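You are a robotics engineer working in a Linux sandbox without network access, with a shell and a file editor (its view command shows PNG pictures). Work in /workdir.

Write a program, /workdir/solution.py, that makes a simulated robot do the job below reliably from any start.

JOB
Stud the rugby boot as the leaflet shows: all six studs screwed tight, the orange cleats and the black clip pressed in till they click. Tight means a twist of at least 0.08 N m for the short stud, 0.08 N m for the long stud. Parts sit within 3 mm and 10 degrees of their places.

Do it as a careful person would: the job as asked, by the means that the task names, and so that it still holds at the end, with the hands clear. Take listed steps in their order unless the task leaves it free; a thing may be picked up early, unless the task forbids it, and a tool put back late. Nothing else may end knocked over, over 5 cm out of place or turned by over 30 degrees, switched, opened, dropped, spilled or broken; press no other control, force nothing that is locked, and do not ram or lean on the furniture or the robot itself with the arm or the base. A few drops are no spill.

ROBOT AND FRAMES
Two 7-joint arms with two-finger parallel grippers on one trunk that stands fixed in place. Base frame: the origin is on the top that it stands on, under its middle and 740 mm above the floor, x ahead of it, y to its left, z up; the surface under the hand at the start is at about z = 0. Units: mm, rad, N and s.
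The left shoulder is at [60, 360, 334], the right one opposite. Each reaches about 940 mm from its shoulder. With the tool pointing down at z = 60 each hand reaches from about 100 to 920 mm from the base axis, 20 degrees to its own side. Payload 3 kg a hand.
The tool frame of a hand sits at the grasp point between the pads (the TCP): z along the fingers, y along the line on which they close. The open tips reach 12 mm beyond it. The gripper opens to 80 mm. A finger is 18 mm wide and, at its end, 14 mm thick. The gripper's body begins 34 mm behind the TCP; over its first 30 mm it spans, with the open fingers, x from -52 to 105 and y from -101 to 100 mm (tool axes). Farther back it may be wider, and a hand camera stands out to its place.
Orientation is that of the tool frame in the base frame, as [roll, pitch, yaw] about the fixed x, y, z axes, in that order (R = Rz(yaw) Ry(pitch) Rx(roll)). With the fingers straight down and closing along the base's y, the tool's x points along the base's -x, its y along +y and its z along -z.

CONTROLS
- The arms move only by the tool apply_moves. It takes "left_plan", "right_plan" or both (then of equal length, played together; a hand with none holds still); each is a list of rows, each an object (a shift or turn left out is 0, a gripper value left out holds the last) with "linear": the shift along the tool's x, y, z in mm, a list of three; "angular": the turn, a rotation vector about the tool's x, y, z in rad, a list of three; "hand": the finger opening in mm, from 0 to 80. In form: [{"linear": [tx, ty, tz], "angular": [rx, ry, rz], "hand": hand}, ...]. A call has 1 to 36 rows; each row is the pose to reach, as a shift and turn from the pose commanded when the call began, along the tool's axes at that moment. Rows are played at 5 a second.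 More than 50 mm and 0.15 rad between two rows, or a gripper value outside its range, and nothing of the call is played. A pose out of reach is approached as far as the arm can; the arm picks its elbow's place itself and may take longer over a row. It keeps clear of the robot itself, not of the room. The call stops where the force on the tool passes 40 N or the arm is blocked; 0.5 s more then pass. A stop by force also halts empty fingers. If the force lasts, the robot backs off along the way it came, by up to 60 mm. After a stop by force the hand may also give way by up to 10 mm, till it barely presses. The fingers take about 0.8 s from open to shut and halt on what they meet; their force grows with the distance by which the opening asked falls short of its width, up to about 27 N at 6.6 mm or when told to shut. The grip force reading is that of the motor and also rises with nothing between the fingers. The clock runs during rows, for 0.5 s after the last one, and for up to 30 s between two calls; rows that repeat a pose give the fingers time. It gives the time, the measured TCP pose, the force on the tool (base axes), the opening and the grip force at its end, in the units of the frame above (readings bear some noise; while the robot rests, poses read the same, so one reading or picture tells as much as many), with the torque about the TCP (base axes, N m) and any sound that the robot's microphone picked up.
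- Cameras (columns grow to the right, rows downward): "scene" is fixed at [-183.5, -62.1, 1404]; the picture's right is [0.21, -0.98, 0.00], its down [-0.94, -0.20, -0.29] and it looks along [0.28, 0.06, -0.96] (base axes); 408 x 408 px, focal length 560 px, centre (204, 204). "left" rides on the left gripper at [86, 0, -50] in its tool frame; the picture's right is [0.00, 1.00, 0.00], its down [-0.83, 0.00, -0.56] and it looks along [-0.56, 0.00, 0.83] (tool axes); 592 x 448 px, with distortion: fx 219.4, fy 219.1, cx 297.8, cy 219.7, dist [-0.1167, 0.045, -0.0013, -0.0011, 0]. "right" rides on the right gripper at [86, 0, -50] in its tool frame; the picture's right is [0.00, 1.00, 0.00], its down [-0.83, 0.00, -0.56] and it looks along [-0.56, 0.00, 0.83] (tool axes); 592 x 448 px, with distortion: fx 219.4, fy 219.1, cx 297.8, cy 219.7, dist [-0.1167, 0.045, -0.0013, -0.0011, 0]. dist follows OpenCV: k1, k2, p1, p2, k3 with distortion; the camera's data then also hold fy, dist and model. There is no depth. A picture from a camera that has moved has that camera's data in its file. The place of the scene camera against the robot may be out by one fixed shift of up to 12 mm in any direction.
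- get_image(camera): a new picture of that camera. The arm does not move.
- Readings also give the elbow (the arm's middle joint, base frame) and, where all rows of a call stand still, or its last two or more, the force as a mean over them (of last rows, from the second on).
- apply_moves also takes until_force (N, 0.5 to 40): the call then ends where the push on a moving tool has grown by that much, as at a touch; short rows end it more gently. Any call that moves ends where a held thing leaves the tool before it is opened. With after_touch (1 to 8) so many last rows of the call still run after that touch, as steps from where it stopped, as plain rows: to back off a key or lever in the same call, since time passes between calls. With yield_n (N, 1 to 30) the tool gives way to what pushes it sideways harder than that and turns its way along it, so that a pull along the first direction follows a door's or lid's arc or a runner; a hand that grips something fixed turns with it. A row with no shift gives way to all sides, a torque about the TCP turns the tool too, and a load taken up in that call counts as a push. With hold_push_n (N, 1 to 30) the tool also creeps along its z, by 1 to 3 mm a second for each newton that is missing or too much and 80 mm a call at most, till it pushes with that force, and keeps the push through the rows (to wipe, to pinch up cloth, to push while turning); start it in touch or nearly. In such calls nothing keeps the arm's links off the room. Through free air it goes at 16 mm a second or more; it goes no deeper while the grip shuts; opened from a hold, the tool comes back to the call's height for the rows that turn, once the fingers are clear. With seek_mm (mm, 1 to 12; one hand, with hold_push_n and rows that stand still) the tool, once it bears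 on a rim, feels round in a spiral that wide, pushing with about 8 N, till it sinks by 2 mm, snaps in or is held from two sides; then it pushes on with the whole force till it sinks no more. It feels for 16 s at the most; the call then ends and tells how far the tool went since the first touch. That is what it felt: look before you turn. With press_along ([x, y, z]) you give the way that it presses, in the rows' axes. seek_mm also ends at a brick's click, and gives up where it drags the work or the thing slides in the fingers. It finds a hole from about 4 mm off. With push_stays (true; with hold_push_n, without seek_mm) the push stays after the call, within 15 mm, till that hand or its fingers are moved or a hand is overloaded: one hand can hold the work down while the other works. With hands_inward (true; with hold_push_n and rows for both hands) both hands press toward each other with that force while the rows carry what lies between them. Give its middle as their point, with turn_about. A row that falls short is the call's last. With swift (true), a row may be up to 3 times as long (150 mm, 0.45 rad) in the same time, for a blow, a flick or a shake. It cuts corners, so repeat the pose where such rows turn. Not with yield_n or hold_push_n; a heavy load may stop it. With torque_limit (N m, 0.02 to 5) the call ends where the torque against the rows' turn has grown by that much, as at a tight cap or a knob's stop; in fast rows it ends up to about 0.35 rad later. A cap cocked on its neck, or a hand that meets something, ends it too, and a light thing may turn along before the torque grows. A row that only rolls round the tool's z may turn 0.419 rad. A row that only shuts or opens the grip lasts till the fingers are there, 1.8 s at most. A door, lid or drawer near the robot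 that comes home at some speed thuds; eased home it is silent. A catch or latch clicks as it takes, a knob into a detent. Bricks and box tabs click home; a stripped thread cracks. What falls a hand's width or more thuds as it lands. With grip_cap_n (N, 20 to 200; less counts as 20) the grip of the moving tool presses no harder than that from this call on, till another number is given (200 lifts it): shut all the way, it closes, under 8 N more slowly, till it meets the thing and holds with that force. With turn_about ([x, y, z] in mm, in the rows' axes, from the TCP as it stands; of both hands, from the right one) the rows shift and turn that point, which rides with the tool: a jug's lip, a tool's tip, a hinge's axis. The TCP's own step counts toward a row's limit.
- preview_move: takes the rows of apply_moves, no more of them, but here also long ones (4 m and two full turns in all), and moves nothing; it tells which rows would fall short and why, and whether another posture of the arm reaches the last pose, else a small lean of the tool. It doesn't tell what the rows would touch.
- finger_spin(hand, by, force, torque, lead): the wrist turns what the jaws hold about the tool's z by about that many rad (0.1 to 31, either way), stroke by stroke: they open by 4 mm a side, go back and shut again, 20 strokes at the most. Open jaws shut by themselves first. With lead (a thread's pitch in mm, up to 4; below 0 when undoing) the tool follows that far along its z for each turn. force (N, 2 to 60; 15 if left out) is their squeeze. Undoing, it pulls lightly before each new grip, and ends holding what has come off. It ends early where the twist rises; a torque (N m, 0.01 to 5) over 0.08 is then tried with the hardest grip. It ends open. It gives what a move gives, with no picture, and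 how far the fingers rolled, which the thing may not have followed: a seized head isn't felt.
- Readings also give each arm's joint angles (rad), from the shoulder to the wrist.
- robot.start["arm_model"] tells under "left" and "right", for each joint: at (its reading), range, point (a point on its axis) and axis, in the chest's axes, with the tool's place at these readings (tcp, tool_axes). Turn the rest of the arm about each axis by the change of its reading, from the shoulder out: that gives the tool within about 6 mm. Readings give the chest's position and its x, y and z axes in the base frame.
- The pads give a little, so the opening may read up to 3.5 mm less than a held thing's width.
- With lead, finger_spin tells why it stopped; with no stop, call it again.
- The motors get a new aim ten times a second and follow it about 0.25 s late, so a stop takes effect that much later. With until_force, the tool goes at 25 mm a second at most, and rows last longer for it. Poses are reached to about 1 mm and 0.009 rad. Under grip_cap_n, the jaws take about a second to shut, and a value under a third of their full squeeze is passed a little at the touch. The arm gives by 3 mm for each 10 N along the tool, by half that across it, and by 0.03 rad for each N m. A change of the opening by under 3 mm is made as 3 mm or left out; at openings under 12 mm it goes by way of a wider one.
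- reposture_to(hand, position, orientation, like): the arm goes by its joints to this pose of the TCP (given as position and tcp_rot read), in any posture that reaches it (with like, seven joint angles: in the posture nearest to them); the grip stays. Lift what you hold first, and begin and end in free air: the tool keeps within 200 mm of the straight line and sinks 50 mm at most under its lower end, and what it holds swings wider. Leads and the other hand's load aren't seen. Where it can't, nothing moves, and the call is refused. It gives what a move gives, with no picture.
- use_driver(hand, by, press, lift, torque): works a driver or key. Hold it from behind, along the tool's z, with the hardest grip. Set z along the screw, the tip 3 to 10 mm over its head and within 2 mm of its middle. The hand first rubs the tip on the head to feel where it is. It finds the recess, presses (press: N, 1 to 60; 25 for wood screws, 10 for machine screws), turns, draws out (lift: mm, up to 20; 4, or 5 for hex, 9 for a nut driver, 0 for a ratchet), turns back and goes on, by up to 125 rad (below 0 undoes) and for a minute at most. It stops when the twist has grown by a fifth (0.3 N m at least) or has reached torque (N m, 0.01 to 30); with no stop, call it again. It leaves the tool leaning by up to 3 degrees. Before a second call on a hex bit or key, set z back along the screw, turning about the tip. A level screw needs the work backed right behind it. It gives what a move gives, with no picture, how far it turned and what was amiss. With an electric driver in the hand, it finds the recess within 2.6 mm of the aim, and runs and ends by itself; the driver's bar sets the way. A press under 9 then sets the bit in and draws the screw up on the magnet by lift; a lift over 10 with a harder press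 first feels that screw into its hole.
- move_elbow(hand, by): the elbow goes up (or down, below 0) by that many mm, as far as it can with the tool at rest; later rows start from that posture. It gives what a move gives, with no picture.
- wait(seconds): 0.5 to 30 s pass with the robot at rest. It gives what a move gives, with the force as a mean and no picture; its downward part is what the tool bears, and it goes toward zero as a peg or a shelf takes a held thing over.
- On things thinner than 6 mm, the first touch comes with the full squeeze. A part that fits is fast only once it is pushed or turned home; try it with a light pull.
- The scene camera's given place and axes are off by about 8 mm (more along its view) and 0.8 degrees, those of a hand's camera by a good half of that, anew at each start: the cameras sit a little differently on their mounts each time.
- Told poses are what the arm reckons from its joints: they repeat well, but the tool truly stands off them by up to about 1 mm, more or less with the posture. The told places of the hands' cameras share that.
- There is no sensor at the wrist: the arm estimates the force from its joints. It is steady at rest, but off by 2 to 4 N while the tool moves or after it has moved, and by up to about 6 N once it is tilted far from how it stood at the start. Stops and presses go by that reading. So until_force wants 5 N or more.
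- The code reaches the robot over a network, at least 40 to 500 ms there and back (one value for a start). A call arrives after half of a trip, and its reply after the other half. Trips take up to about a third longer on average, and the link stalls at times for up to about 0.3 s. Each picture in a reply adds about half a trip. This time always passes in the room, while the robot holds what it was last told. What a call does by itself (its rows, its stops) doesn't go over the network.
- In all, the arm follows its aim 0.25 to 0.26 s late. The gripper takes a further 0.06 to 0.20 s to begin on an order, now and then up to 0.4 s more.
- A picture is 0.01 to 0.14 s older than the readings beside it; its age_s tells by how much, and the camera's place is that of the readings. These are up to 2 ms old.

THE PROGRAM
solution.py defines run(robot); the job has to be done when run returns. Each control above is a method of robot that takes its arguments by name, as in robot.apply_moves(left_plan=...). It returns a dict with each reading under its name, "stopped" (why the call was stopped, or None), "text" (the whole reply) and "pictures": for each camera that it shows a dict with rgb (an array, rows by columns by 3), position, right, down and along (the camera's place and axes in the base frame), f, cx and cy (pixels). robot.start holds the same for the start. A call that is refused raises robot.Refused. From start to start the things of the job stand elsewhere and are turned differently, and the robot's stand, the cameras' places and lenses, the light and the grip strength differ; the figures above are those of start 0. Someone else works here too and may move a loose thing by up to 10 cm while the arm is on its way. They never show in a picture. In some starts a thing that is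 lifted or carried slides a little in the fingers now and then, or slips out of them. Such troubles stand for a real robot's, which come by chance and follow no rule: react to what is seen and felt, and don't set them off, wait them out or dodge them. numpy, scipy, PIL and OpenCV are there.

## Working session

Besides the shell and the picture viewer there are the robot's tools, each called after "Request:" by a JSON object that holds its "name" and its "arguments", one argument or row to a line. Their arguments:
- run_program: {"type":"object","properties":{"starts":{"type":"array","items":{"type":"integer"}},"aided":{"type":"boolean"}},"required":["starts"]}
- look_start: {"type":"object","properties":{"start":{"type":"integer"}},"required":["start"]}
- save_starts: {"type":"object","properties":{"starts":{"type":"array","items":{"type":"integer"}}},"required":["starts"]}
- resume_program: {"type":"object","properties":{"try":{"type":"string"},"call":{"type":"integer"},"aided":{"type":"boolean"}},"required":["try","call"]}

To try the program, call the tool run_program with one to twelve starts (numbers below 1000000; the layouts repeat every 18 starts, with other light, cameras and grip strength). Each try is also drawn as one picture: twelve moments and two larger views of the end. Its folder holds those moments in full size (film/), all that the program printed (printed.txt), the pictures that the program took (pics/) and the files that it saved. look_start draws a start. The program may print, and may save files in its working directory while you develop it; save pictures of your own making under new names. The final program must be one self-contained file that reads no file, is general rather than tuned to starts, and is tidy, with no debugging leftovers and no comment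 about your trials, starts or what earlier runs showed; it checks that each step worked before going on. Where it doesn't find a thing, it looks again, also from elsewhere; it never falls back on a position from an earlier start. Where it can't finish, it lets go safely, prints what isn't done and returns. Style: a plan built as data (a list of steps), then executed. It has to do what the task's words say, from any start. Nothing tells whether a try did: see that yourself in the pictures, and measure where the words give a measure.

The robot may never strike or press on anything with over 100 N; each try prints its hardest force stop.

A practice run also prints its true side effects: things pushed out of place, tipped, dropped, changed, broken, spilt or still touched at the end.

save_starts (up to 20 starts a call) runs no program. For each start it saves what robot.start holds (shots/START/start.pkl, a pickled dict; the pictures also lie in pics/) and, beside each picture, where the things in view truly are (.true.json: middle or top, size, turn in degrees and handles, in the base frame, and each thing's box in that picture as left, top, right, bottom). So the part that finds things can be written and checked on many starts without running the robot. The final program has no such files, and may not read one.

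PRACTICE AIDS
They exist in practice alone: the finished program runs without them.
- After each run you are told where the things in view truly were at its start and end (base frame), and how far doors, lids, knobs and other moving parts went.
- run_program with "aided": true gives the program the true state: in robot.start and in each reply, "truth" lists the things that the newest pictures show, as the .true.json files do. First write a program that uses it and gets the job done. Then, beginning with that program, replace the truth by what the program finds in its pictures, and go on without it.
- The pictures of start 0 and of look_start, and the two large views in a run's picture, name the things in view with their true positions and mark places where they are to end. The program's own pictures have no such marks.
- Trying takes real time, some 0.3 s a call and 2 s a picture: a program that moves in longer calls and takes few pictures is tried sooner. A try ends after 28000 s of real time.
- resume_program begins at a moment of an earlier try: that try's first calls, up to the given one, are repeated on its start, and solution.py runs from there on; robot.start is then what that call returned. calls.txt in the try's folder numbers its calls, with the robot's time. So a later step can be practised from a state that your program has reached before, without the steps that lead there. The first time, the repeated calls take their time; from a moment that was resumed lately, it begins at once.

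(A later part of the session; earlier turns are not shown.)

View /workdir/v.png

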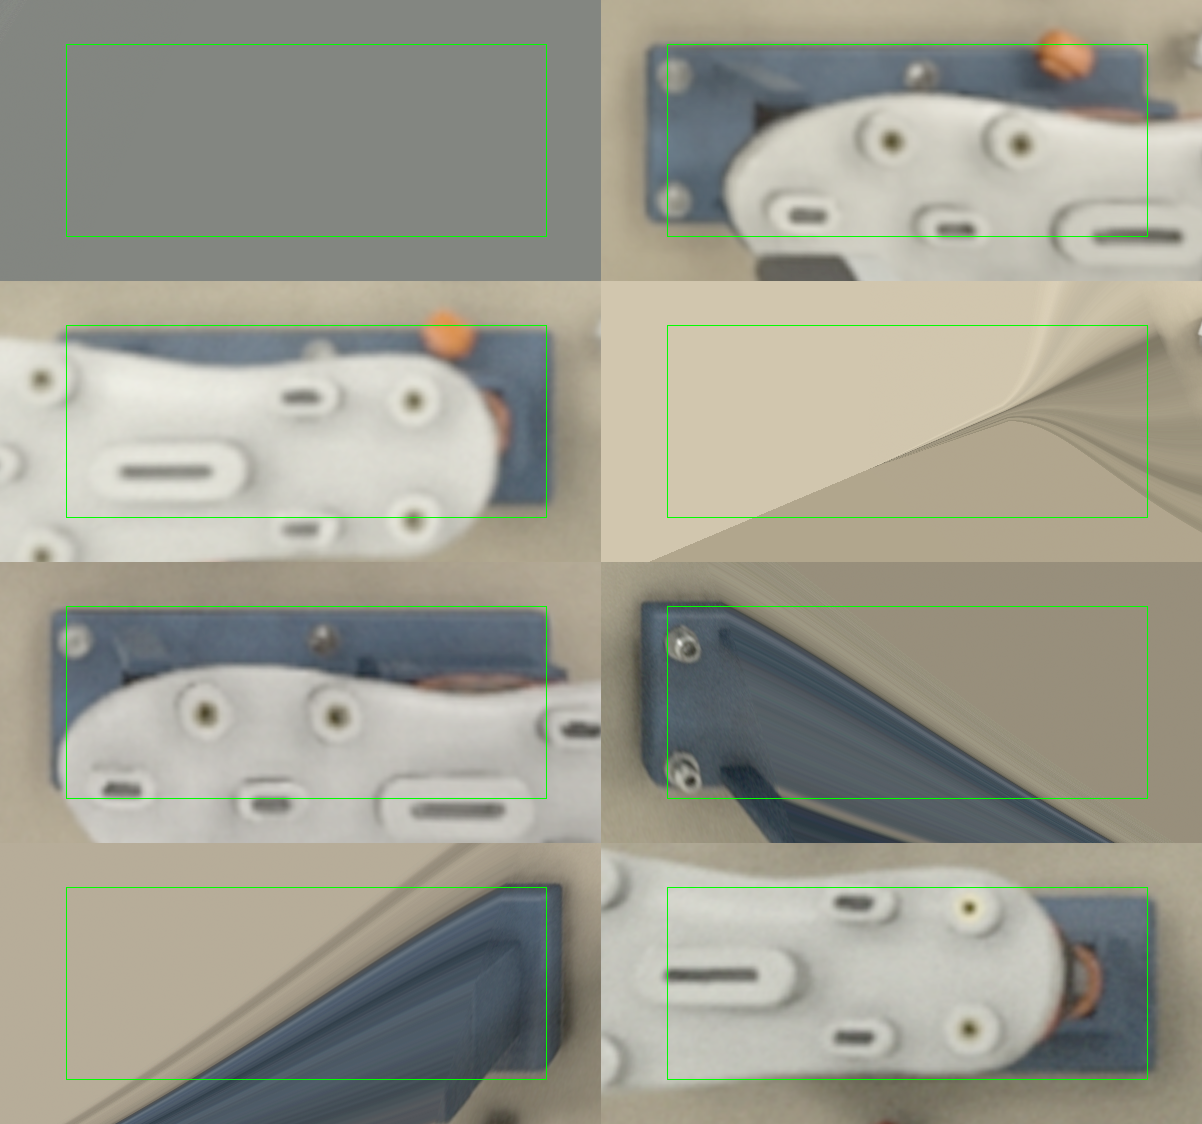

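```bash
cd /workdir/dev; ls; wc -l src/*; cat build.sh; cat src/00* src/10* src/20*
```

```text
ba1.py
base.py
build.sh
cam.py
dbg.py
e.py
e0r.npy
e_cleat.py
e_data.py
e_geo.py
e_hand.py
e_hand2.py
e_jig.py
e_leaf.py
e_leaf2.py
e_leaf3.py
e_probe.py
e_survey.py
ex.py
inhand.py
kin.py
layouts.py
lib.py
log.py
mkset.py
mont.py
offl.py
set.pkl
sol.py
src
stubs.py
sub.py
t_block.py
t_block2.py
t_boot.py
t_find.py
t_grip.py
t_match.py
t_x.py
th.py
truthrig.py
   23 src/00_head.py
  109 src/10_geom.py
  108 src/20_kin.py
  170 src/30_motion.py
   74 src/40_view.py
  111 src/45_boot.py
   82 src/50_parts.py
   63 src/60_scene.py
  111 src/62_find.py
   93 src/63_match.py
  168 src/65_plan.py
   55 src/70_rig.py
   69 src/75_look.py
  125 src/80_handle.py
 1361 total
#!/bin/bash
# build.sh [experiment.py]
cd /workdir/dev; cat src/*.py > sol.py
if [ -n "$1" ]; then cat sol.py dbg.py $1 > ../solution.py; else cp sol.py ../solution.py; fi
"""Stud the rugby boot: two long studs, four short studs, four cleats, then the clip.

Studs and cleats lie on their sides. One hand pinches a part at its foot, the other takes it over
along its axis and fits it from above. Units are mm, rad and N, in the robot's base frame.
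"""
from dataclasses import dataclass, field, replace
from functools import cache
from itertools import chain as chained, islice

import cv2
import numpy as np
from scipy import ndimage
from scipy.optimize import least_squares, minimize
from scipy.spatial import ConvexHull
from scipy.spatial.transform import Rotation

SIDES = ("left", "right")
UP = np.array([0.0, 0.0, 1.0])


class Trouble(Exception):
    """A step did not work; the message says what was seen or felt."""


# ---------------------------------------------------------------- geometry

def vec(*values):
    return np.array(values, float)


def norm(v):
    return np.linalg.norm(v, axis=-1)


def unit(v):
    return v / norm(v)[..., None]


def combinations(*values):
    return [v.ravel() for v in np.meshgrid(*values)]


def wrap(angle, middle=0.0):
    return (angle - middle + np.pi) % (2 * np.pi) - np.pi + middle


def turn(axis, angle):
    """Rotation matrices about the x (0), y (1) or z (2) axis."""
    angle = np.asarray(angle, float)
    i, j = (axis + 1) % 3, (axis + 2) % 3
    R = np.zeros(angle.shape + (3, 3))
    R[..., axis, axis] = 1
    R[..., i, i] = R[..., j, j] = np.cos(angle)
    R[..., j, i] = np.sin(angle)
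    R[..., i, j] = -R[..., j, i]
    return R


def exp_rot(w):
    w = np.asarray(w, float)
    return Rotation.from_rotvec(w.reshape(-1, 3)).as_matrix().reshape(w.shape + (3,))


def log_rot(R):
    return Rotation.from_matrix(R.reshape(-1, 3, 3)).as_rotvec().reshape(R.shape[:-1])


def inv(R):
    return np.swapaxes(R, -1, -2)


def apply(R, v):
    return (R @ np.asarray(v, float)[..., None])[..., 0]


def frame(z, x):
    """The axes whose z is given and whose x lies nearest to the given one."""
    z = unit(np.asarray(z, float))
    x = unit(x - z * np.dot(x, z))
    return np.stack([x, np.cross(z, x), z], 1)


def tool(yaw, pitch=0.0, roll=0.0):
    """Fingers down; at yaw 0 they close along y and the camera is on the robot's side."""
    return turn(2, yaw) @ turn(1, np.pi) @ turn(1, pitch) @ turn(0, roll)


def heading(v):
    return np.arctan2(v[..., 1], v[..., 0])


def box(centre, half, R=np.eye(3)):
    """A box as five rows: its three axes (as columns), its centre and its half sizes."""
    centre = np.asarray(centre, float)
    out = np.empty(np.broadcast_shapes(centre.shape[:-1], R.shape[:-2]) + (5, 3))
    out[..., :3, :], out[..., 3, :], out[..., 4, :] = R, centre, half
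    return out


def span(x, y, z, R=np.eye(3)):
    """A box from its ranges along three axes."""
    lo, hi = np.transpose([x, y, z]).astype(float)
    return box((lo + hi) / 2, (hi - lo) / 2, R)


def top(b):
    return b[3, 2] + np.abs(b[2]) @ b[4]


def placed(boxes, p, R):
    """Boxes (..., k, 5, 3) of a body, put at the poses p (..., 3), R (..., 3, 3)."""
    R = R[..., None, :, :]
    return box(p[..., None, :] + apply(R, boxes[..., 3, :]), boxes[..., 4, :], R @ boxes[..., :3, :])


def box_gaps(a, b, reach=40.0):
    """Least gap, up to reach, from each box of a (..., 5, 3) to the boxes b (k, 5, 3)."""
    shape, a = a.shape[:-2], a.reshape(-1, 5, 3)
    gaps = np.full(len(a), float(reach))
    local = np.einsum("kji,nkj->nki", b[:, :3], a[:, None, 3] - b[:, 3])
    i, k = np.nonzero(norm(np.maximum(np.abs(local) - b[:, 4], 0)) < norm(a[:, 4])[:, None] + reach)
    C, t, ha, hb = inv(b[k, :3]) @ a[i, :3], local[i, k], a[i, 4], b[k, 4]
    best = np.maximum((np.abs(t) - hb - apply(np.abs(C), ha)).max(1, initial=-np.inf),
                      (np.abs(apply(inv(C), t)) - ha - apply(np.abs(inv(C)), hb)).max(1, initial=-np.inf))
    near = best < reach
    i, C, t, ha, hb, best = (v[near] for v in (i, C, t, ha, hb, best))
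    axes = np.cross(np.eye(3)[None, :, None], inv(C)[:, None]).reshape(-1, 9, 3)
    apart = np.abs(apply(axes, t)) - apply(np.abs(axes), hb) - apply(np.abs(axes @ C), ha)
    apart = np.where(norm(axes) > 0.05, apart / np.maximum(norm(axes), 0.05), -np.inf)
    np.minimum.at(gaps, i, np.maximum(best, apart.max(1)))
    return gaps.reshape(shape)


# ---------------------------------------------------------------- the robot's body

SHOULDER = {"left": vec(60, 360, 334), "right": vec(60, -360, 334)}
MIRROR = {"left": -1.0, "right": 1.0}
JOINT_LOW = vec(-2.862, -1.728, -2.862, 0.105, -2.862, -0.576, -3.648)
JOINT_HIGH = vec(2.862, 1.728, 2.862, 3.037, 2.862, 3.124, 2.077)
REST_JOINTS = vec(-0.3, -0.5, 0.0, 2.55, 0.0, 1.092, -0.75)
JOINT_ROOM = 0.06
TIP = 12.0
HAND_BODY = np.array([
    span((-24, 24), (-101, 101), (-60, -34)), span((-32, 32), (-103, 103), (-100, -52)),
    span((-52, -25), (-19, 19), (-78, -39)), box((93, 0, -60), (12, 14, 13), turn(1, -0.6)),
    box((58, 0, -76), (36, 5, 5), turn(1, -0.5)), span((-45, 45), (-45, 45), (-160, -100)),
    span((-45, 22), (-95, 95), (-138, -100))])
TRUNK = np.array([
    *(box((0, 0, 35), (51, 22, 35), turn(2, k * np.pi / 4)) for k in range(4)), span((-100, 66), (-25, 25), (70, 108)),
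    box((-50, 0, 400), (20, 20, 310), turn(1, -0.22)),
    span((-95, 135), (262, 458), (0, 140)), span((-95, 135), (-458, -262), (0, 140)),
    span((-2, 122), (298, 422), (140, 400)), span((-2, 122), (-422, -298), (140, 400))])


def finger_boxes(opening):
    """The two finger ends, then the two finger roots, in the tool frame."""
    return np.stack([box(np.multiply.outer(opening / 2 + y, vec(0, s, 0)) + vec(0, 0, z), half) for y, z, half in
                     ((7.2, 2.5, (8.8, 7.2, 9.5)), (15, -21, (10.5, 11.5, 14))) for s in (1, -1)], -3)


def chain(side, q):
    """Origin and axes of each link, and the TCP, for joint angles q (..., 7)."""
    s = MIRROR[side]
    R = [turn(2, s * q[..., 0])]
    for i in range(1, 7):
        R.append(R[-1] @ (turn(1, q[..., i]) if i % 2 else turn(2, s * q[..., i])))
    shoulder = np.broadcast_to(SHOULDER[side], q.shape[:-1] + (3,))
    elbow = shoulder + R[2] @ vec(82.5, 0, 316)
    wrist = elbow + R[3] @ vec(-82.5, 0, 384)
    tcp = wrist + R[5] @ vec(-88, 0, 207)
    return [shoulder] * 3 + [elbow, wrist, wrist, tcp], R


def rest_pose(side):
    at, R = chain(side, REST_JOINTS)
    return at[6], R[6]


def foreign(side, things):
    """The things other than the arm's own base."""
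    return things[norm(things[:, 3, :2] - SHOULDER[side][:2]) > 60]


def link_boxes(side, q):
    """Boxes round the upper arm, the elbow, the forearm and the wrist."""
    at, R = chain(side, q)
    parts = ((2, (0, 0, 200), (58, 58, 120)), (3, (0, 0, 0), (60, 112, 60)),
             (3, (-82.5, 0, 140), (58, 58, 110)), (4, (0, 0, -70), (56, 56, 120)),
             (4, (0, 85 * MIRROR[side], -70), (48, 45, 120)), (5, (-42, 0, -5), (92, 52, 56)))
    return np.stack([box(at[i] + R[i] @ vec(*c), half, R[i]) for i, c, half in parts], -3)


def track(side, q, p, R):
    """Follow tool paths p (n, m, 3), R (n, m, 3, 3) from joints q with least joint motion.

    Gives the joints along each path and the room left to the joint limits (below 0 if it fails).
    """
    q = np.array(np.broadcast_to(q, (len(p), 7)))
    joints, room = [], np.full(len(p), np.inf)
    for k in range(p.shape[1]):
        for _ in range(4):
            at, axes = chain(side, q)
            spin = np.stack([A[..., 1] if i % 2 else MIRROR[side] * A[..., 2] for i, A in enumerate(axes)], 1)
            J = np.concatenate([np.cross(spin, at[6][:, None] - np.stack(at, 1)) / 300, spin], 2)
            skew = R[:, k] @ inv(axes[6])
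            twist = (skew - inv(skew))[:, (2, 0, 1), (1, 2, 0)] / 2
            error = np.concatenate([(p[:, k] - at[6]) / 300, twist], 1)
            free = np.ones(q.shape)
            for _ in range(2):
                moving = J * free[..., None]
                step = (moving @ np.linalg.solve(inv(moving) @ moving + 1e-4 * np.eye(6), error[..., None]))[..., 0]
                free = np.where(step > 0, q < JOINT_HIGH - JOINT_ROOM, q > JOINT_LOW + JOINT_ROOM) * free
            q = np.clip(q + np.clip(step, -0.6, 0.6), JOINT_LOW + JOINT_ROOM, JOINT_HIGH - JOINT_ROOM)
        joints.append(q)
        limits = np.minimum(q - JOINT_LOW, JOINT_HIGH - q).min(1)
        room = np.minimum(room, np.where((norm(error) < 0.02) & (q[:, 3] > 0.75), limits, -1.0))
    return np.stack(joints, 1), room


def straight(p0, R0, p1, R1, u):
    """Poses at the fractions u of a straight move."""
    p = p0[..., None, :] + u[:, None] * (p1 - p0)[..., None, :]
    return p, R0[..., None, :, :] @ exp_rot(u[:, None] * log_rot(inv(R0) @ R1)[..., None, :])


def swing(side, p0, R0, p1, R1, u):
    """Poses at the fractions u of a move round the arm's base that stays in the wrist's range."""
    def polar(p, R):
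        d = p - SHOULDER[side]
        local = turn(2, -heading(d)) @ R
        lean = np.cross(-UP, local[..., 2])
        lean = lean / np.sinc(np.arccos(np.clip(-local[..., 2, 2], -1, 1)) / np.pi)[..., None]
        yaw = wrap(heading(-(exp_rot(-lean) @ local)[..., 0]), MIRROR[side] * np.pi / 4)
        return np.stack([norm(d[..., :2]), heading(d), d[..., 2], yaw, lean[..., 0], lean[..., 1]], -1)

    a, b = polar(p0, R0)[..., None, :], polar(p1, R1)[..., None, :]
    r, bearing, z, yaw, lx, ly = np.moveaxis(a + u[:, None] * (b - a), -1, 0)
    p = SHOULDER[side] + np.stack([r * np.cos(bearing), r * np.sin(bearing), z], -1)
    return p, turn(2, bearing) @ exp_rot(np.stack([lx, ly, 0 * lx], -1)) @ tool(yaw)
```

```bash
cd /workdir/dev; cat src/30* src/40* src/45*
```

```text
# ---------------------------------------------------------------- moving the arms

ROW_MM, ROW_RAD, ROWS_PER_CALL = 45.0, 0.14, 20
TRAVEL_Z = 200.0
HELD_PART = span((-30, 30), (-30, 30), (4, 26))


def fractions(n):
    return np.arange(1, n + 1) / n


class Arm:
    """One arm: keeps the pose last commanded, and turns poses into rows."""

    def __init__(self, rig, side):
        self.rig, self.side = rig, side
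        self.opening, self.laden = 80.0, False
        self.camera_fix = np.zeros(6)
        self.p, self.R = self.measured()

    def reading(self, name):
        return np.array(self.rig.last[f"{self.side}_{name}"], float)

    def measured(self):
        return self.reading("position"), Rotation.from_euler("xyz", self.reading("tcp_rot")).as_matrix()

    def joints(self):
        return self.reading("joint angles")

    def gap(self):
        return float(self.reading("finger_gap"))

    def resting(self):
        return norm(self.p - rest_pose(self.side)[0]) < 10

    def hand_boxes(self):
        return np.vstack([finger_boxes(max(self.opening, self.gap())), HAND_BODY] + [[HELD_PART]] * self.laden)

    def boxes(self):
        return np.vstack([placed(self.hand_boxes(), *self.measured()), link_boxes(self.side, self.joints())])

    def rows(self, p, R):
        return [{"linear": (self.R.T @ (a - self.p)).tolist(), "angular": log_rot(self.R.T @ A).tolist()}
                for a, A in zip(p, R)]

    def call(self, name, **arguments):
        """A control that leaves the tool at a place of its own choosing."""
        reply = self.rig.call(name, **arguments)
        self.p, self.R = self.measured()
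        return reply

    def play(self, p, R, opening=None, **options):
        """Pass through the poses, one row each; gives the last reply."""
        for k in range(0, len(p), ROWS_PER_CALL):
            rows = self.rows(p[k:k + ROWS_PER_CALL], R[k:k + ROWS_PER_CALL])
            if opening is not None:
                rows[0]["hand"] = self.opening = float(opening)
            reply = self.rig.call("apply_moves", **{f"{self.side}_plan": rows}, **options)
            self.p, self.R = p[k + len(rows) - 1], R[k + len(rows) - 1]
            if reply["stopped"] or "hold_push_n" in options or norm(self.measured()[0] - self.p) > 12:
                self.p, self.R = self.measured()
                break
        return reply

    def line(self, p, R=None, step=ROW_MM, rest=0, **options):
        """A straight move with at most step mm to the row, and rest rows of standing still."""
        R = self.R if R is None else R
        n = int(np.ceil(max(norm(p - self.p) / step, norm(log_rot(self.R.T @ R)) / ROW_RAD, 1)))
        return self.play(*straight(self.p, self.R, p, R, np.r_[fractions(n), np.ones(rest)]), **options)

    def settle(self, p, R=None, step=ROW_MM, within=0.45, **options):
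        """A straight move through free air, corrected by the readings till it is close."""
        R = self.R if R is None else R
        reply = self.line(p, R, step, **options)
        for _ in range(3):
            at, axes = self.measured()
            if reply["stopped"] or norm(at - p) > 6:
                raise Trouble(f"the {self.side} hand stopped {norm(at - p):.0f} mm short ({reply['stopped']})")
            if norm(at - p) < within and norm(log_rot(axes.T @ R)) < 0.012:
                break
            self.p, self.R = (self.p + at) / 2 if norm(self.p - at) < 0.8 else at, axes
            reply = self.line(p, R)

    def grip(self, opening):
        if abs(opening - self.opening) >= 3:
            self.line(self.p, opening=opening)

    def route(self, p, R, obstacles, start=None):
        """Clear routes to a pose, shortest first; each is (poses, joints at the end)."""
        p0, R0, q0 = start or (self.p, self.R, self.joints())
        hand = self.hand_boxes()
        margin = min(8.0, box_gaps(placed(hand, np.array([p0, p]), np.array([R0, R])), obstacles).min() - 0.5)
        outs, ins = (self.ways_up(a, A, hand, obstacles, margin) for a, A in ((p0, R0), (p, R)))
        corners = np.array([[p0, *a, *b[::-1], p] for a in outs for b in ins])
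        corners = corners[np.argsort(norm(np.diff(corners, axis=1)).sum(1))]
        for batch in np.array_split(corners, np.arange(6, len(corners), 12)):
            ps, Rs = self.through(batch, R0, R, (3, 4, 16, 4, 3))
            q, room = track(self.side, q0, ps, Rs)
            for k in np.flatnonzero(room > 0):
                if (box_gaps(placed(hand, ps[k], Rs[k]), obstacles).min() >= margin
                        and box_gaps(link_boxes(self.side, q[k]), foreign(self.side, obstacles)).min() > 0):
                    yield self.paced(batch[k], R0, R), q[k, -1]

    def ways_up(self, p, R, hand, obstacles, margin):
        """Pairs of corners that lead clear from a pose up to the height for travel."""
        outward = unit((p - SHOULDER[self.side]) * vec(1, 1, 0))
        ways = [(p, p)]
        for first in (p - R[:, 2] * 50, p - R[:, 2] * 110, p + UP * 50, p + UP * 110):
            for aside in (0 * UP, outward * 70, outward * 140, vec(-70, 0, 0)):
                for z in (TRAVEL_Z, TRAVEL_Z + 110):
                    if p[2] < z - 10:
                        low = p + (first - p) * min(1, (z - p[2]) / max(first[2] - p[2], 1))
                        ways.append((low, low + aside + UP * (z - low[2])))
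        ways = np.unique(np.round(ways, 6), axis=0)
        u = fractions(8)[:, None, None]
        along = np.concatenate([p + u * (ways[:, 0] - p), ways[:, 0] + u * (ways[:, 1] - ways[:, 0])])
        ways = ways[box_gaps(placed(hand, along, R), obstacles).min((0, 2)) >= margin]
        return ways[np.argsort(norm(ways[:, 0] - p) + norm(ways[:, 1] - ways[:, 0]))]

    def through(self, corners, R0, R1, counts):
        """Poses along routes (n, 6, 3): two straight legs, a swing and two straight legs."""
        A, B = (np.broadcast_to(R, (len(corners), 3, 3)) for R in (R0, R1))
        legs = [(lambda *a: swing(self.side, *a)) if k == 2 else straight for k in range(5)]
        poses = [leg(corners[:, k], A if k < 3 else B, corners[:, k + 1], A if k < 2 else B, fractions(n))
                 for k, (leg, n) in enumerate(zip(legs, counts)) if n]
        return [np.concatenate(part, 1) for part in zip(*poses)]

    def paced(self, corners, R0, R1):
        """One route as rows within the robot's limits."""
        p, R = swing(self.side, corners[2], R0, corners[3], R1, np.linspace(0, 1, 41))
        counts = np.ceil(norm(np.diff(corners, axis=0)) / ROW_MM - 1e-3).astype(int)
        counts[2] = np.ceil(40 * max(norm(np.diff(p, axis=0)).max() / ROW_MM,
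                                     norm(log_rot(inv(R[:-1]) @ R[1:])).max() / ROW_RAD, 1e-3))
        return [part[0] for part in self.through(corners[None], R0, R1, counts)]

    def in_reach(self, p, R):
        keep = np.unique(np.linspace(0, len(p) - 1, 36).round().astype(int))
        reply = self.rig.robot.preview_move(**{f"{self.side}_plan": self.rows(p[keep], R[keep])})
        return "fall short" not in reply["text"]

    def reach(self, p, R, onward=None, ignore=None):
        """Go to a pose by a clear route, if there is one and a further point can be reached from there."""
        for (ps, Rs), _ in islice(self.route(p, R, self.rig.obstacles(self, ignore)), 3):
            further = [] if onward is None else [(p + onward) / 2, onward]
            if self.in_reach(np.array([*ps, *further]), np.array([*Rs, *[R] * len(further)])):
                reply = self.play(ps, Rs)
                short = norm(self.measured()[0] - p)
                if reply["stopped"] or short > 6:
                    self.p, self.R = self.measured()
                    raise Trouble(f"the {self.side} hand stopped {short:.0f} mm short on its way ({reply['stopped']})")
                return True
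        return False

    def travel(self, p, R, onward=None):
        """Go to a pose, if need be by way of the rest pose."""
        if not (self.reach(p, R, onward) or self.retire() and self.reach(p, R, onward)):
            raise Trouble(f"no clear route for the {self.side} hand to {np.round(p)}")

    def retire(self):
        """Go out of the other arm's way and into the usual posture; tells whether that took a move."""
        if self.resting():
            return False
        p, R = rest_pose(self.side)
        if not self.reach(p, R):
            self.line(self.p + UP * max(TRAVEL_Z + 110 - self.p[2], 0), until_force=15)
        if not self.resting() or np.abs(self.joints() - REST_JOINTS).max() > 0.3:
            self.call("reposture_to", hand=self.side, position=p.tolist(), like=REST_JOINTS.tolist(),
                      orientation=Rotation.from_matrix(R).as_euler("xyz").tolist())
        return True


# ---------------------------------------------------------------- pictures

CAMERA_AT = vec(86, 0, -50)
CAMERA_AXES = frame(vec(-0.56, 0, 0.83), vec(0, 1, 0))


class View:
    """A hand camera's picture, with the pose of the hand that took it."""

    def __init__(self, picture, arm):
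        self.side, self.rgb = arm.side, picture["rgb"].astype(np.float32)
        self.fingers = placed(arm.hand_boxes()[:4], *arm.measured())
        self.focal, self.centre = vec(picture["f"], picture["fy"]), vec(picture["cx"], picture["cy"])
        self.dist = vec(*picture["dist"])
        u, _, vt = np.linalg.svd(np.stack([picture["right"], picture["down"], picture["along"]], 1))
        self.told = vec(*picture["position"]), u @ vt
        self.correct(arm.camera_fix)

    def correct(self, fix):
        """Allow for the camera's shift (mm) and turn (0.01 rad) on its mount."""
        self.p, self.R = self.told[0] + self.told[1] @ fix[:3], self.told[1] @ exp_rot(fix[3:] / 100)

    def project(self, points):
        X = (points - self.p) @ self.R
        xy = np.clip(X[..., :2] / np.maximum(X[..., 2:], 1e-3), -4, 4)
        k1, k2, p1, p2, k3 = self.dist
        r2, cross = (xy * xy).sum(-1, keepdims=True), 2 * xy.prod(-1, keepdims=True)
        bent = xy * (1 + r2 * (k1 + r2 * (k2 + r2 * k3))) + cross * vec(p1, p2) + (r2 + 2 * xy * xy) * vec(p2, p1)
        return bent * self.focal + self.centre

    def shows(self, points):
        """Whether points lie in the picture, clear of the hand itself."""
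        u, v = np.moveaxis(self.project(points), -1, 0)
        inside = (u > 3) & (u < self.rgb.shape[1] - 4) & (v > 3) & (v < 0.87 * self.rgb.shape[0])
        return inside & ~hidden(self.p, points, self.fingers, 3.0)

    def sample(self, points):
        """Colours at a grid of points (rows, columns, 3)."""
        uv = self.project(points).astype(np.float32)
        return np.maximum(cv2.remap(self.rgb, uv, None, cv2.INTER_CUBIC, borderMode=cv2.BORDER_REPLICATE), 0)


def hidden(eye, points, boxes, grow=0.0):
    """Whether one of the boxes lies between the eye and each point."""
    blocked = np.zeros(points.shape[:-1], bool)
    for b in boxes:
        start, way = (eye - b[3]) @ b[:3], (points - eye) @ b[:3] + 1e-9
        middle, half = -start / way, (b[4] + grow) / np.abs(way)
        blocked |= np.maximum((middle - half).max(-1), 0) < np.minimum((middle + half).min(-1), 1)
    return blocked


def grid(origin, R, half_x, half_y, pitch):
    """Points of the plane through origin along the x (rows) and y (columns) of R."""
    x, y = (np.arange(-round(h / pitch), round(h / pitch) + 1) * pitch for h in (half_x, half_y))
    return origin + x[:, None, None] * R[:, 0] + y[None, :, None] * R[:, 1]


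def tones(rgb):
    """Brightness, redness and yellowness, all as logarithms, so that shade alters only the first."""
    r, g, b = np.moveaxis(np.log(rgb + 8), -1, 0)
    return np.stack([(r + g + b) / 3, r - g, g - b], -1)


def stadium(half_length, radius, n=32):
    """Points and outward normals of a slot's outline along y (a circle if half_length is 0)."""
    angle = (np.arange(n) + 0.5) * 2 * np.pi / n
    normals = np.stack([np.cos(angle), np.sin(angle), 0 * angle], 1)
    points = normals * radius + np.sign(normals) * vec(0, half_length, 0)
    sides = [(vec(s * radius, y, 0), vec(s, 0, 0)) for s in (1, -1)
             for y in np.linspace(-half_length, half_length, int(half_length * 1.5))]
    return np.array([*points, *(s[0] for s in sides)]), np.array([*normals, *(s[1] for s in sides)])


# ---------------------------------------------------------------- the boot

@dataclass(eq=False)
class Place:
    """A socket or slot: the part that it takes, and its mouth in the boot's frame (heel toward +y)."""
    kind: str
    at: np.ndarray


PLACES = [Place(kind, vec(*at)) for kind, at in (
    ("long stud", (20.8, 96.5, -3.9)), ("long stud", (-21.4, 96.6, -4.0)),
    ("short stud", (31.2, -29.5, 3.0)), ("short stud", (-30.0, -29.5, 3.0)),
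    ("short stud", (26.6, -73.5, 3.0)), ("short stud", (-30.9, -73.4, 3.0)),
    ("cleat", (23.6, 57.3, -2.7)), ("cleat", (-23.2, 57.3, -2.7)),
    ("cleat", (-0.7, -51.5, 3.0)), ("cleat", (-4.7, -101.5, 1.3)),
    ("clip", (2.2, 12.1, 1.4)))]
MOUTHS = {"long stud": (0.0, 4.5), "short stud": (0.0, 4.5), "cleat": (4.5, 2.7), "clip": (13.3, 2.7)}
SOLE_Z = 123.0


def boot_axes(pose):
    """Origin and axes of the boot from x, y, z (mm) and roll, pitch, yaw (0.01 rad)."""
    return pose[:3], turn(2, pose[5] / 100) @ turn(1, pose[4] / 100) @ turn(0, pose[3] / 100)


def mouth_scores(view, points, pitch):
    """For each kind of place, how much each point of a grid on the sole looks like its mouth."""
    tone = tones(view.sample(points))
    dark = (tone[..., 0] - 2 * tone[..., 2]).astype(np.float32)
    shown, scores = view.shows(points), {}
    for kind, (half_length, radius) in MOUTHS.items():
        x, y, _ = np.moveaxis(grid(np.zeros(3), np.eye(3), radius + 4, half_length + radius + 4, pitch), -1, 0)
        out = np.hypot(x, np.maximum(np.abs(y) - half_length, 0))
        pattern = np.clip((out - radius) / max(pitch, 1), -0.5, 0.5) + np.clip((out - 2.4) / max(pitch, 1), -0.5, 0.5)
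        pad = [(n // 2, n // 2) for n in pattern.shape]
        score = cv2.matchTemplate(np.pad(dark, pad, "edge"), pattern.astype(np.float32), cv2.TM_CCOEFF_NORMED)
        scores[kind] = np.maximum(score, 0) ** 2 * shown
    return scores


def match_sole(views, pose, places, reach, turns, pitch):
    """The boot's pose, within reach of a guess, at which the given places show best, and how well."""
    origin, R = boot_axes(pose)
    n, spare = round(reach / pitch), round(115 / pitch)
    points = grid(origin, R, (n + spare) * pitch, (n + spare) * pitch, pitch)
    each = [mouth_scores(view, points, pitch) for view in views]
    loose = np.ones((2 * round(2 / pitch) + 1,) * 2, np.uint8)
    scores = {kind: np.mean([cv2.GaussianBlur(cv2.dilate(s[kind], loose), None, 1) for s in each], 0) for kind in MOUTHS}
    far = norm(grid(np.zeros(3), np.eye(3), n * pitch, n * pitch, pitch)) / reach
    found = []
    for angle in turns:
        corners = np.round(apply(turn(2, angle), [place.at for place in places])[:, :2] / pitch).astype(int) + spare
        total = np.mean([scores[place.kind][i:i + 2 * n + 1, j:j + 2 * n + 1]
                         for place, (i, j) in zip(places, corners)], 0) - 0.03 * far - 0.1 * abs(angle)
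        i, j = np.unravel_index(total.argmax(), total.shape)
        found.append((total[i, j], np.r_[points[i + spare, j + spare], pose[3:5], pose[5] + 100 * angle]))
    return max(found, key=lambda f: f[0])[::-1]


def trace_mouth(view, pose, place):
    """Pixels on the outline of a place's mouth, or None if it does not show clearly."""
    origin, R = boot_axes(pose)
    patch = grid(origin + R @ place.at, R, 12, 24, 0.5)
    score = mouth_scores(view, patch, 0.5)[place.kind][15:-15, 39:-39]
    middle = patch[15:-15, 39:-39][np.unravel_index(score.argmax(), score.shape)]
    outline, normals = (v @ R.T for v in stadium(*MOUTHS[place.kind]))
    if score.max() < 0.35 or not view.shows(middle + outline).all():
        return None
    steps = np.arange(-2.0, 2.01, 0.1)
    for reach in (1.3, 0.8):
        tone = tones(view.sample(middle + outline[:, None] + normals[:, None] * steps[:, None])) * vec(1, 0, -2)
        slope = ndimage.gaussian_filter1d(tone, 2.5, axis=1, order=1)
        edge = np.maximum(slope.sum(-1), 0) if place.kind in ("cleat", "clip") else norm(slope)
        offsets = steps[(edge * (np.abs(steps) < reach)).argmax(1)]
        A = np.c_[normals @ R[:, :2], np.ones(len(normals)), (outline @ R[:, 1]) * (normals @ R[:, 0]) / 10]
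        A[:, 3] *= MOUTHS[place.kind][0] > 0
        fit = least_squares(lambda x: A @ x - offsets, np.zeros(4), loss="cauchy", f_scale=0.2)
        middle = middle + R[:, :2] @ fit.x[:2]
    if np.median(np.abs(fit.fun)) > 0.3:
        return None
    along = (R[:, 1] + R[:, 0] * fit.x[3] / 10) * MOUTHS[place.kind][0] / 2
    return view.project(np.array([middle - along, middle + along]))


def fit_boot(sightings, pose, fix=None):
    """The boot's pose, and given a first fix also the camera's mount, from (view, place, pixels)."""
    views = {view for view, _, _ in sightings} if fix is not None else ()

    def errors(x):
        origin, R = boot_axes(x[:6])
        for view in views:
            view.correct(x[6:])
        ends = [view.project(origin + (place.at + np.outer((-0.5, 0.5), (0, MOUTHS[place.kind][0], 0))) @ R.T) - uv
                for view, place, uv in sightings]
        level = np.r_[x[2] - SOLE_Z, x[3:5]] * (vec(1.2, 0.3, 0.3) if views else 0.3 if len(sightings) > 5 else 2.0)
        return np.r_[np.ravel(ends), level, (x[:6] - pose) * 0.01, x[6:] * vec(0.05, 0.05, 0.05, 0.3, 0.3, 0.3)]

    x = least_squares(errors, np.r_[pose, np.zeros(6) if fix is None else fix], loss="soft_l1", f_scale=0.5).x
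    misses = np.abs(errors(x)[:4 * len(sightings)]).reshape(-1, 4).max(1, initial=0)
    return x[:6], x[6:], [sighting for sighting, miss in zip(sightings, misses) if miss < 2.0]


def sight_boot(view, pose, places):
    """Find the given places in one view, starting near a pose; gives the new pose and the sightings."""
    pose, _ = match_sole([view], pose, places, 24, np.radians(np.arange(-10, 11)), 1.0)
    for _ in range(2):
        traces = [(view, place, trace_mouth(view, pose, place)) for place in places]
        pose, _, sightings = fit_boot([trace for trace in traces if trace[2] is not None], pose)
    return pose, sightings
```

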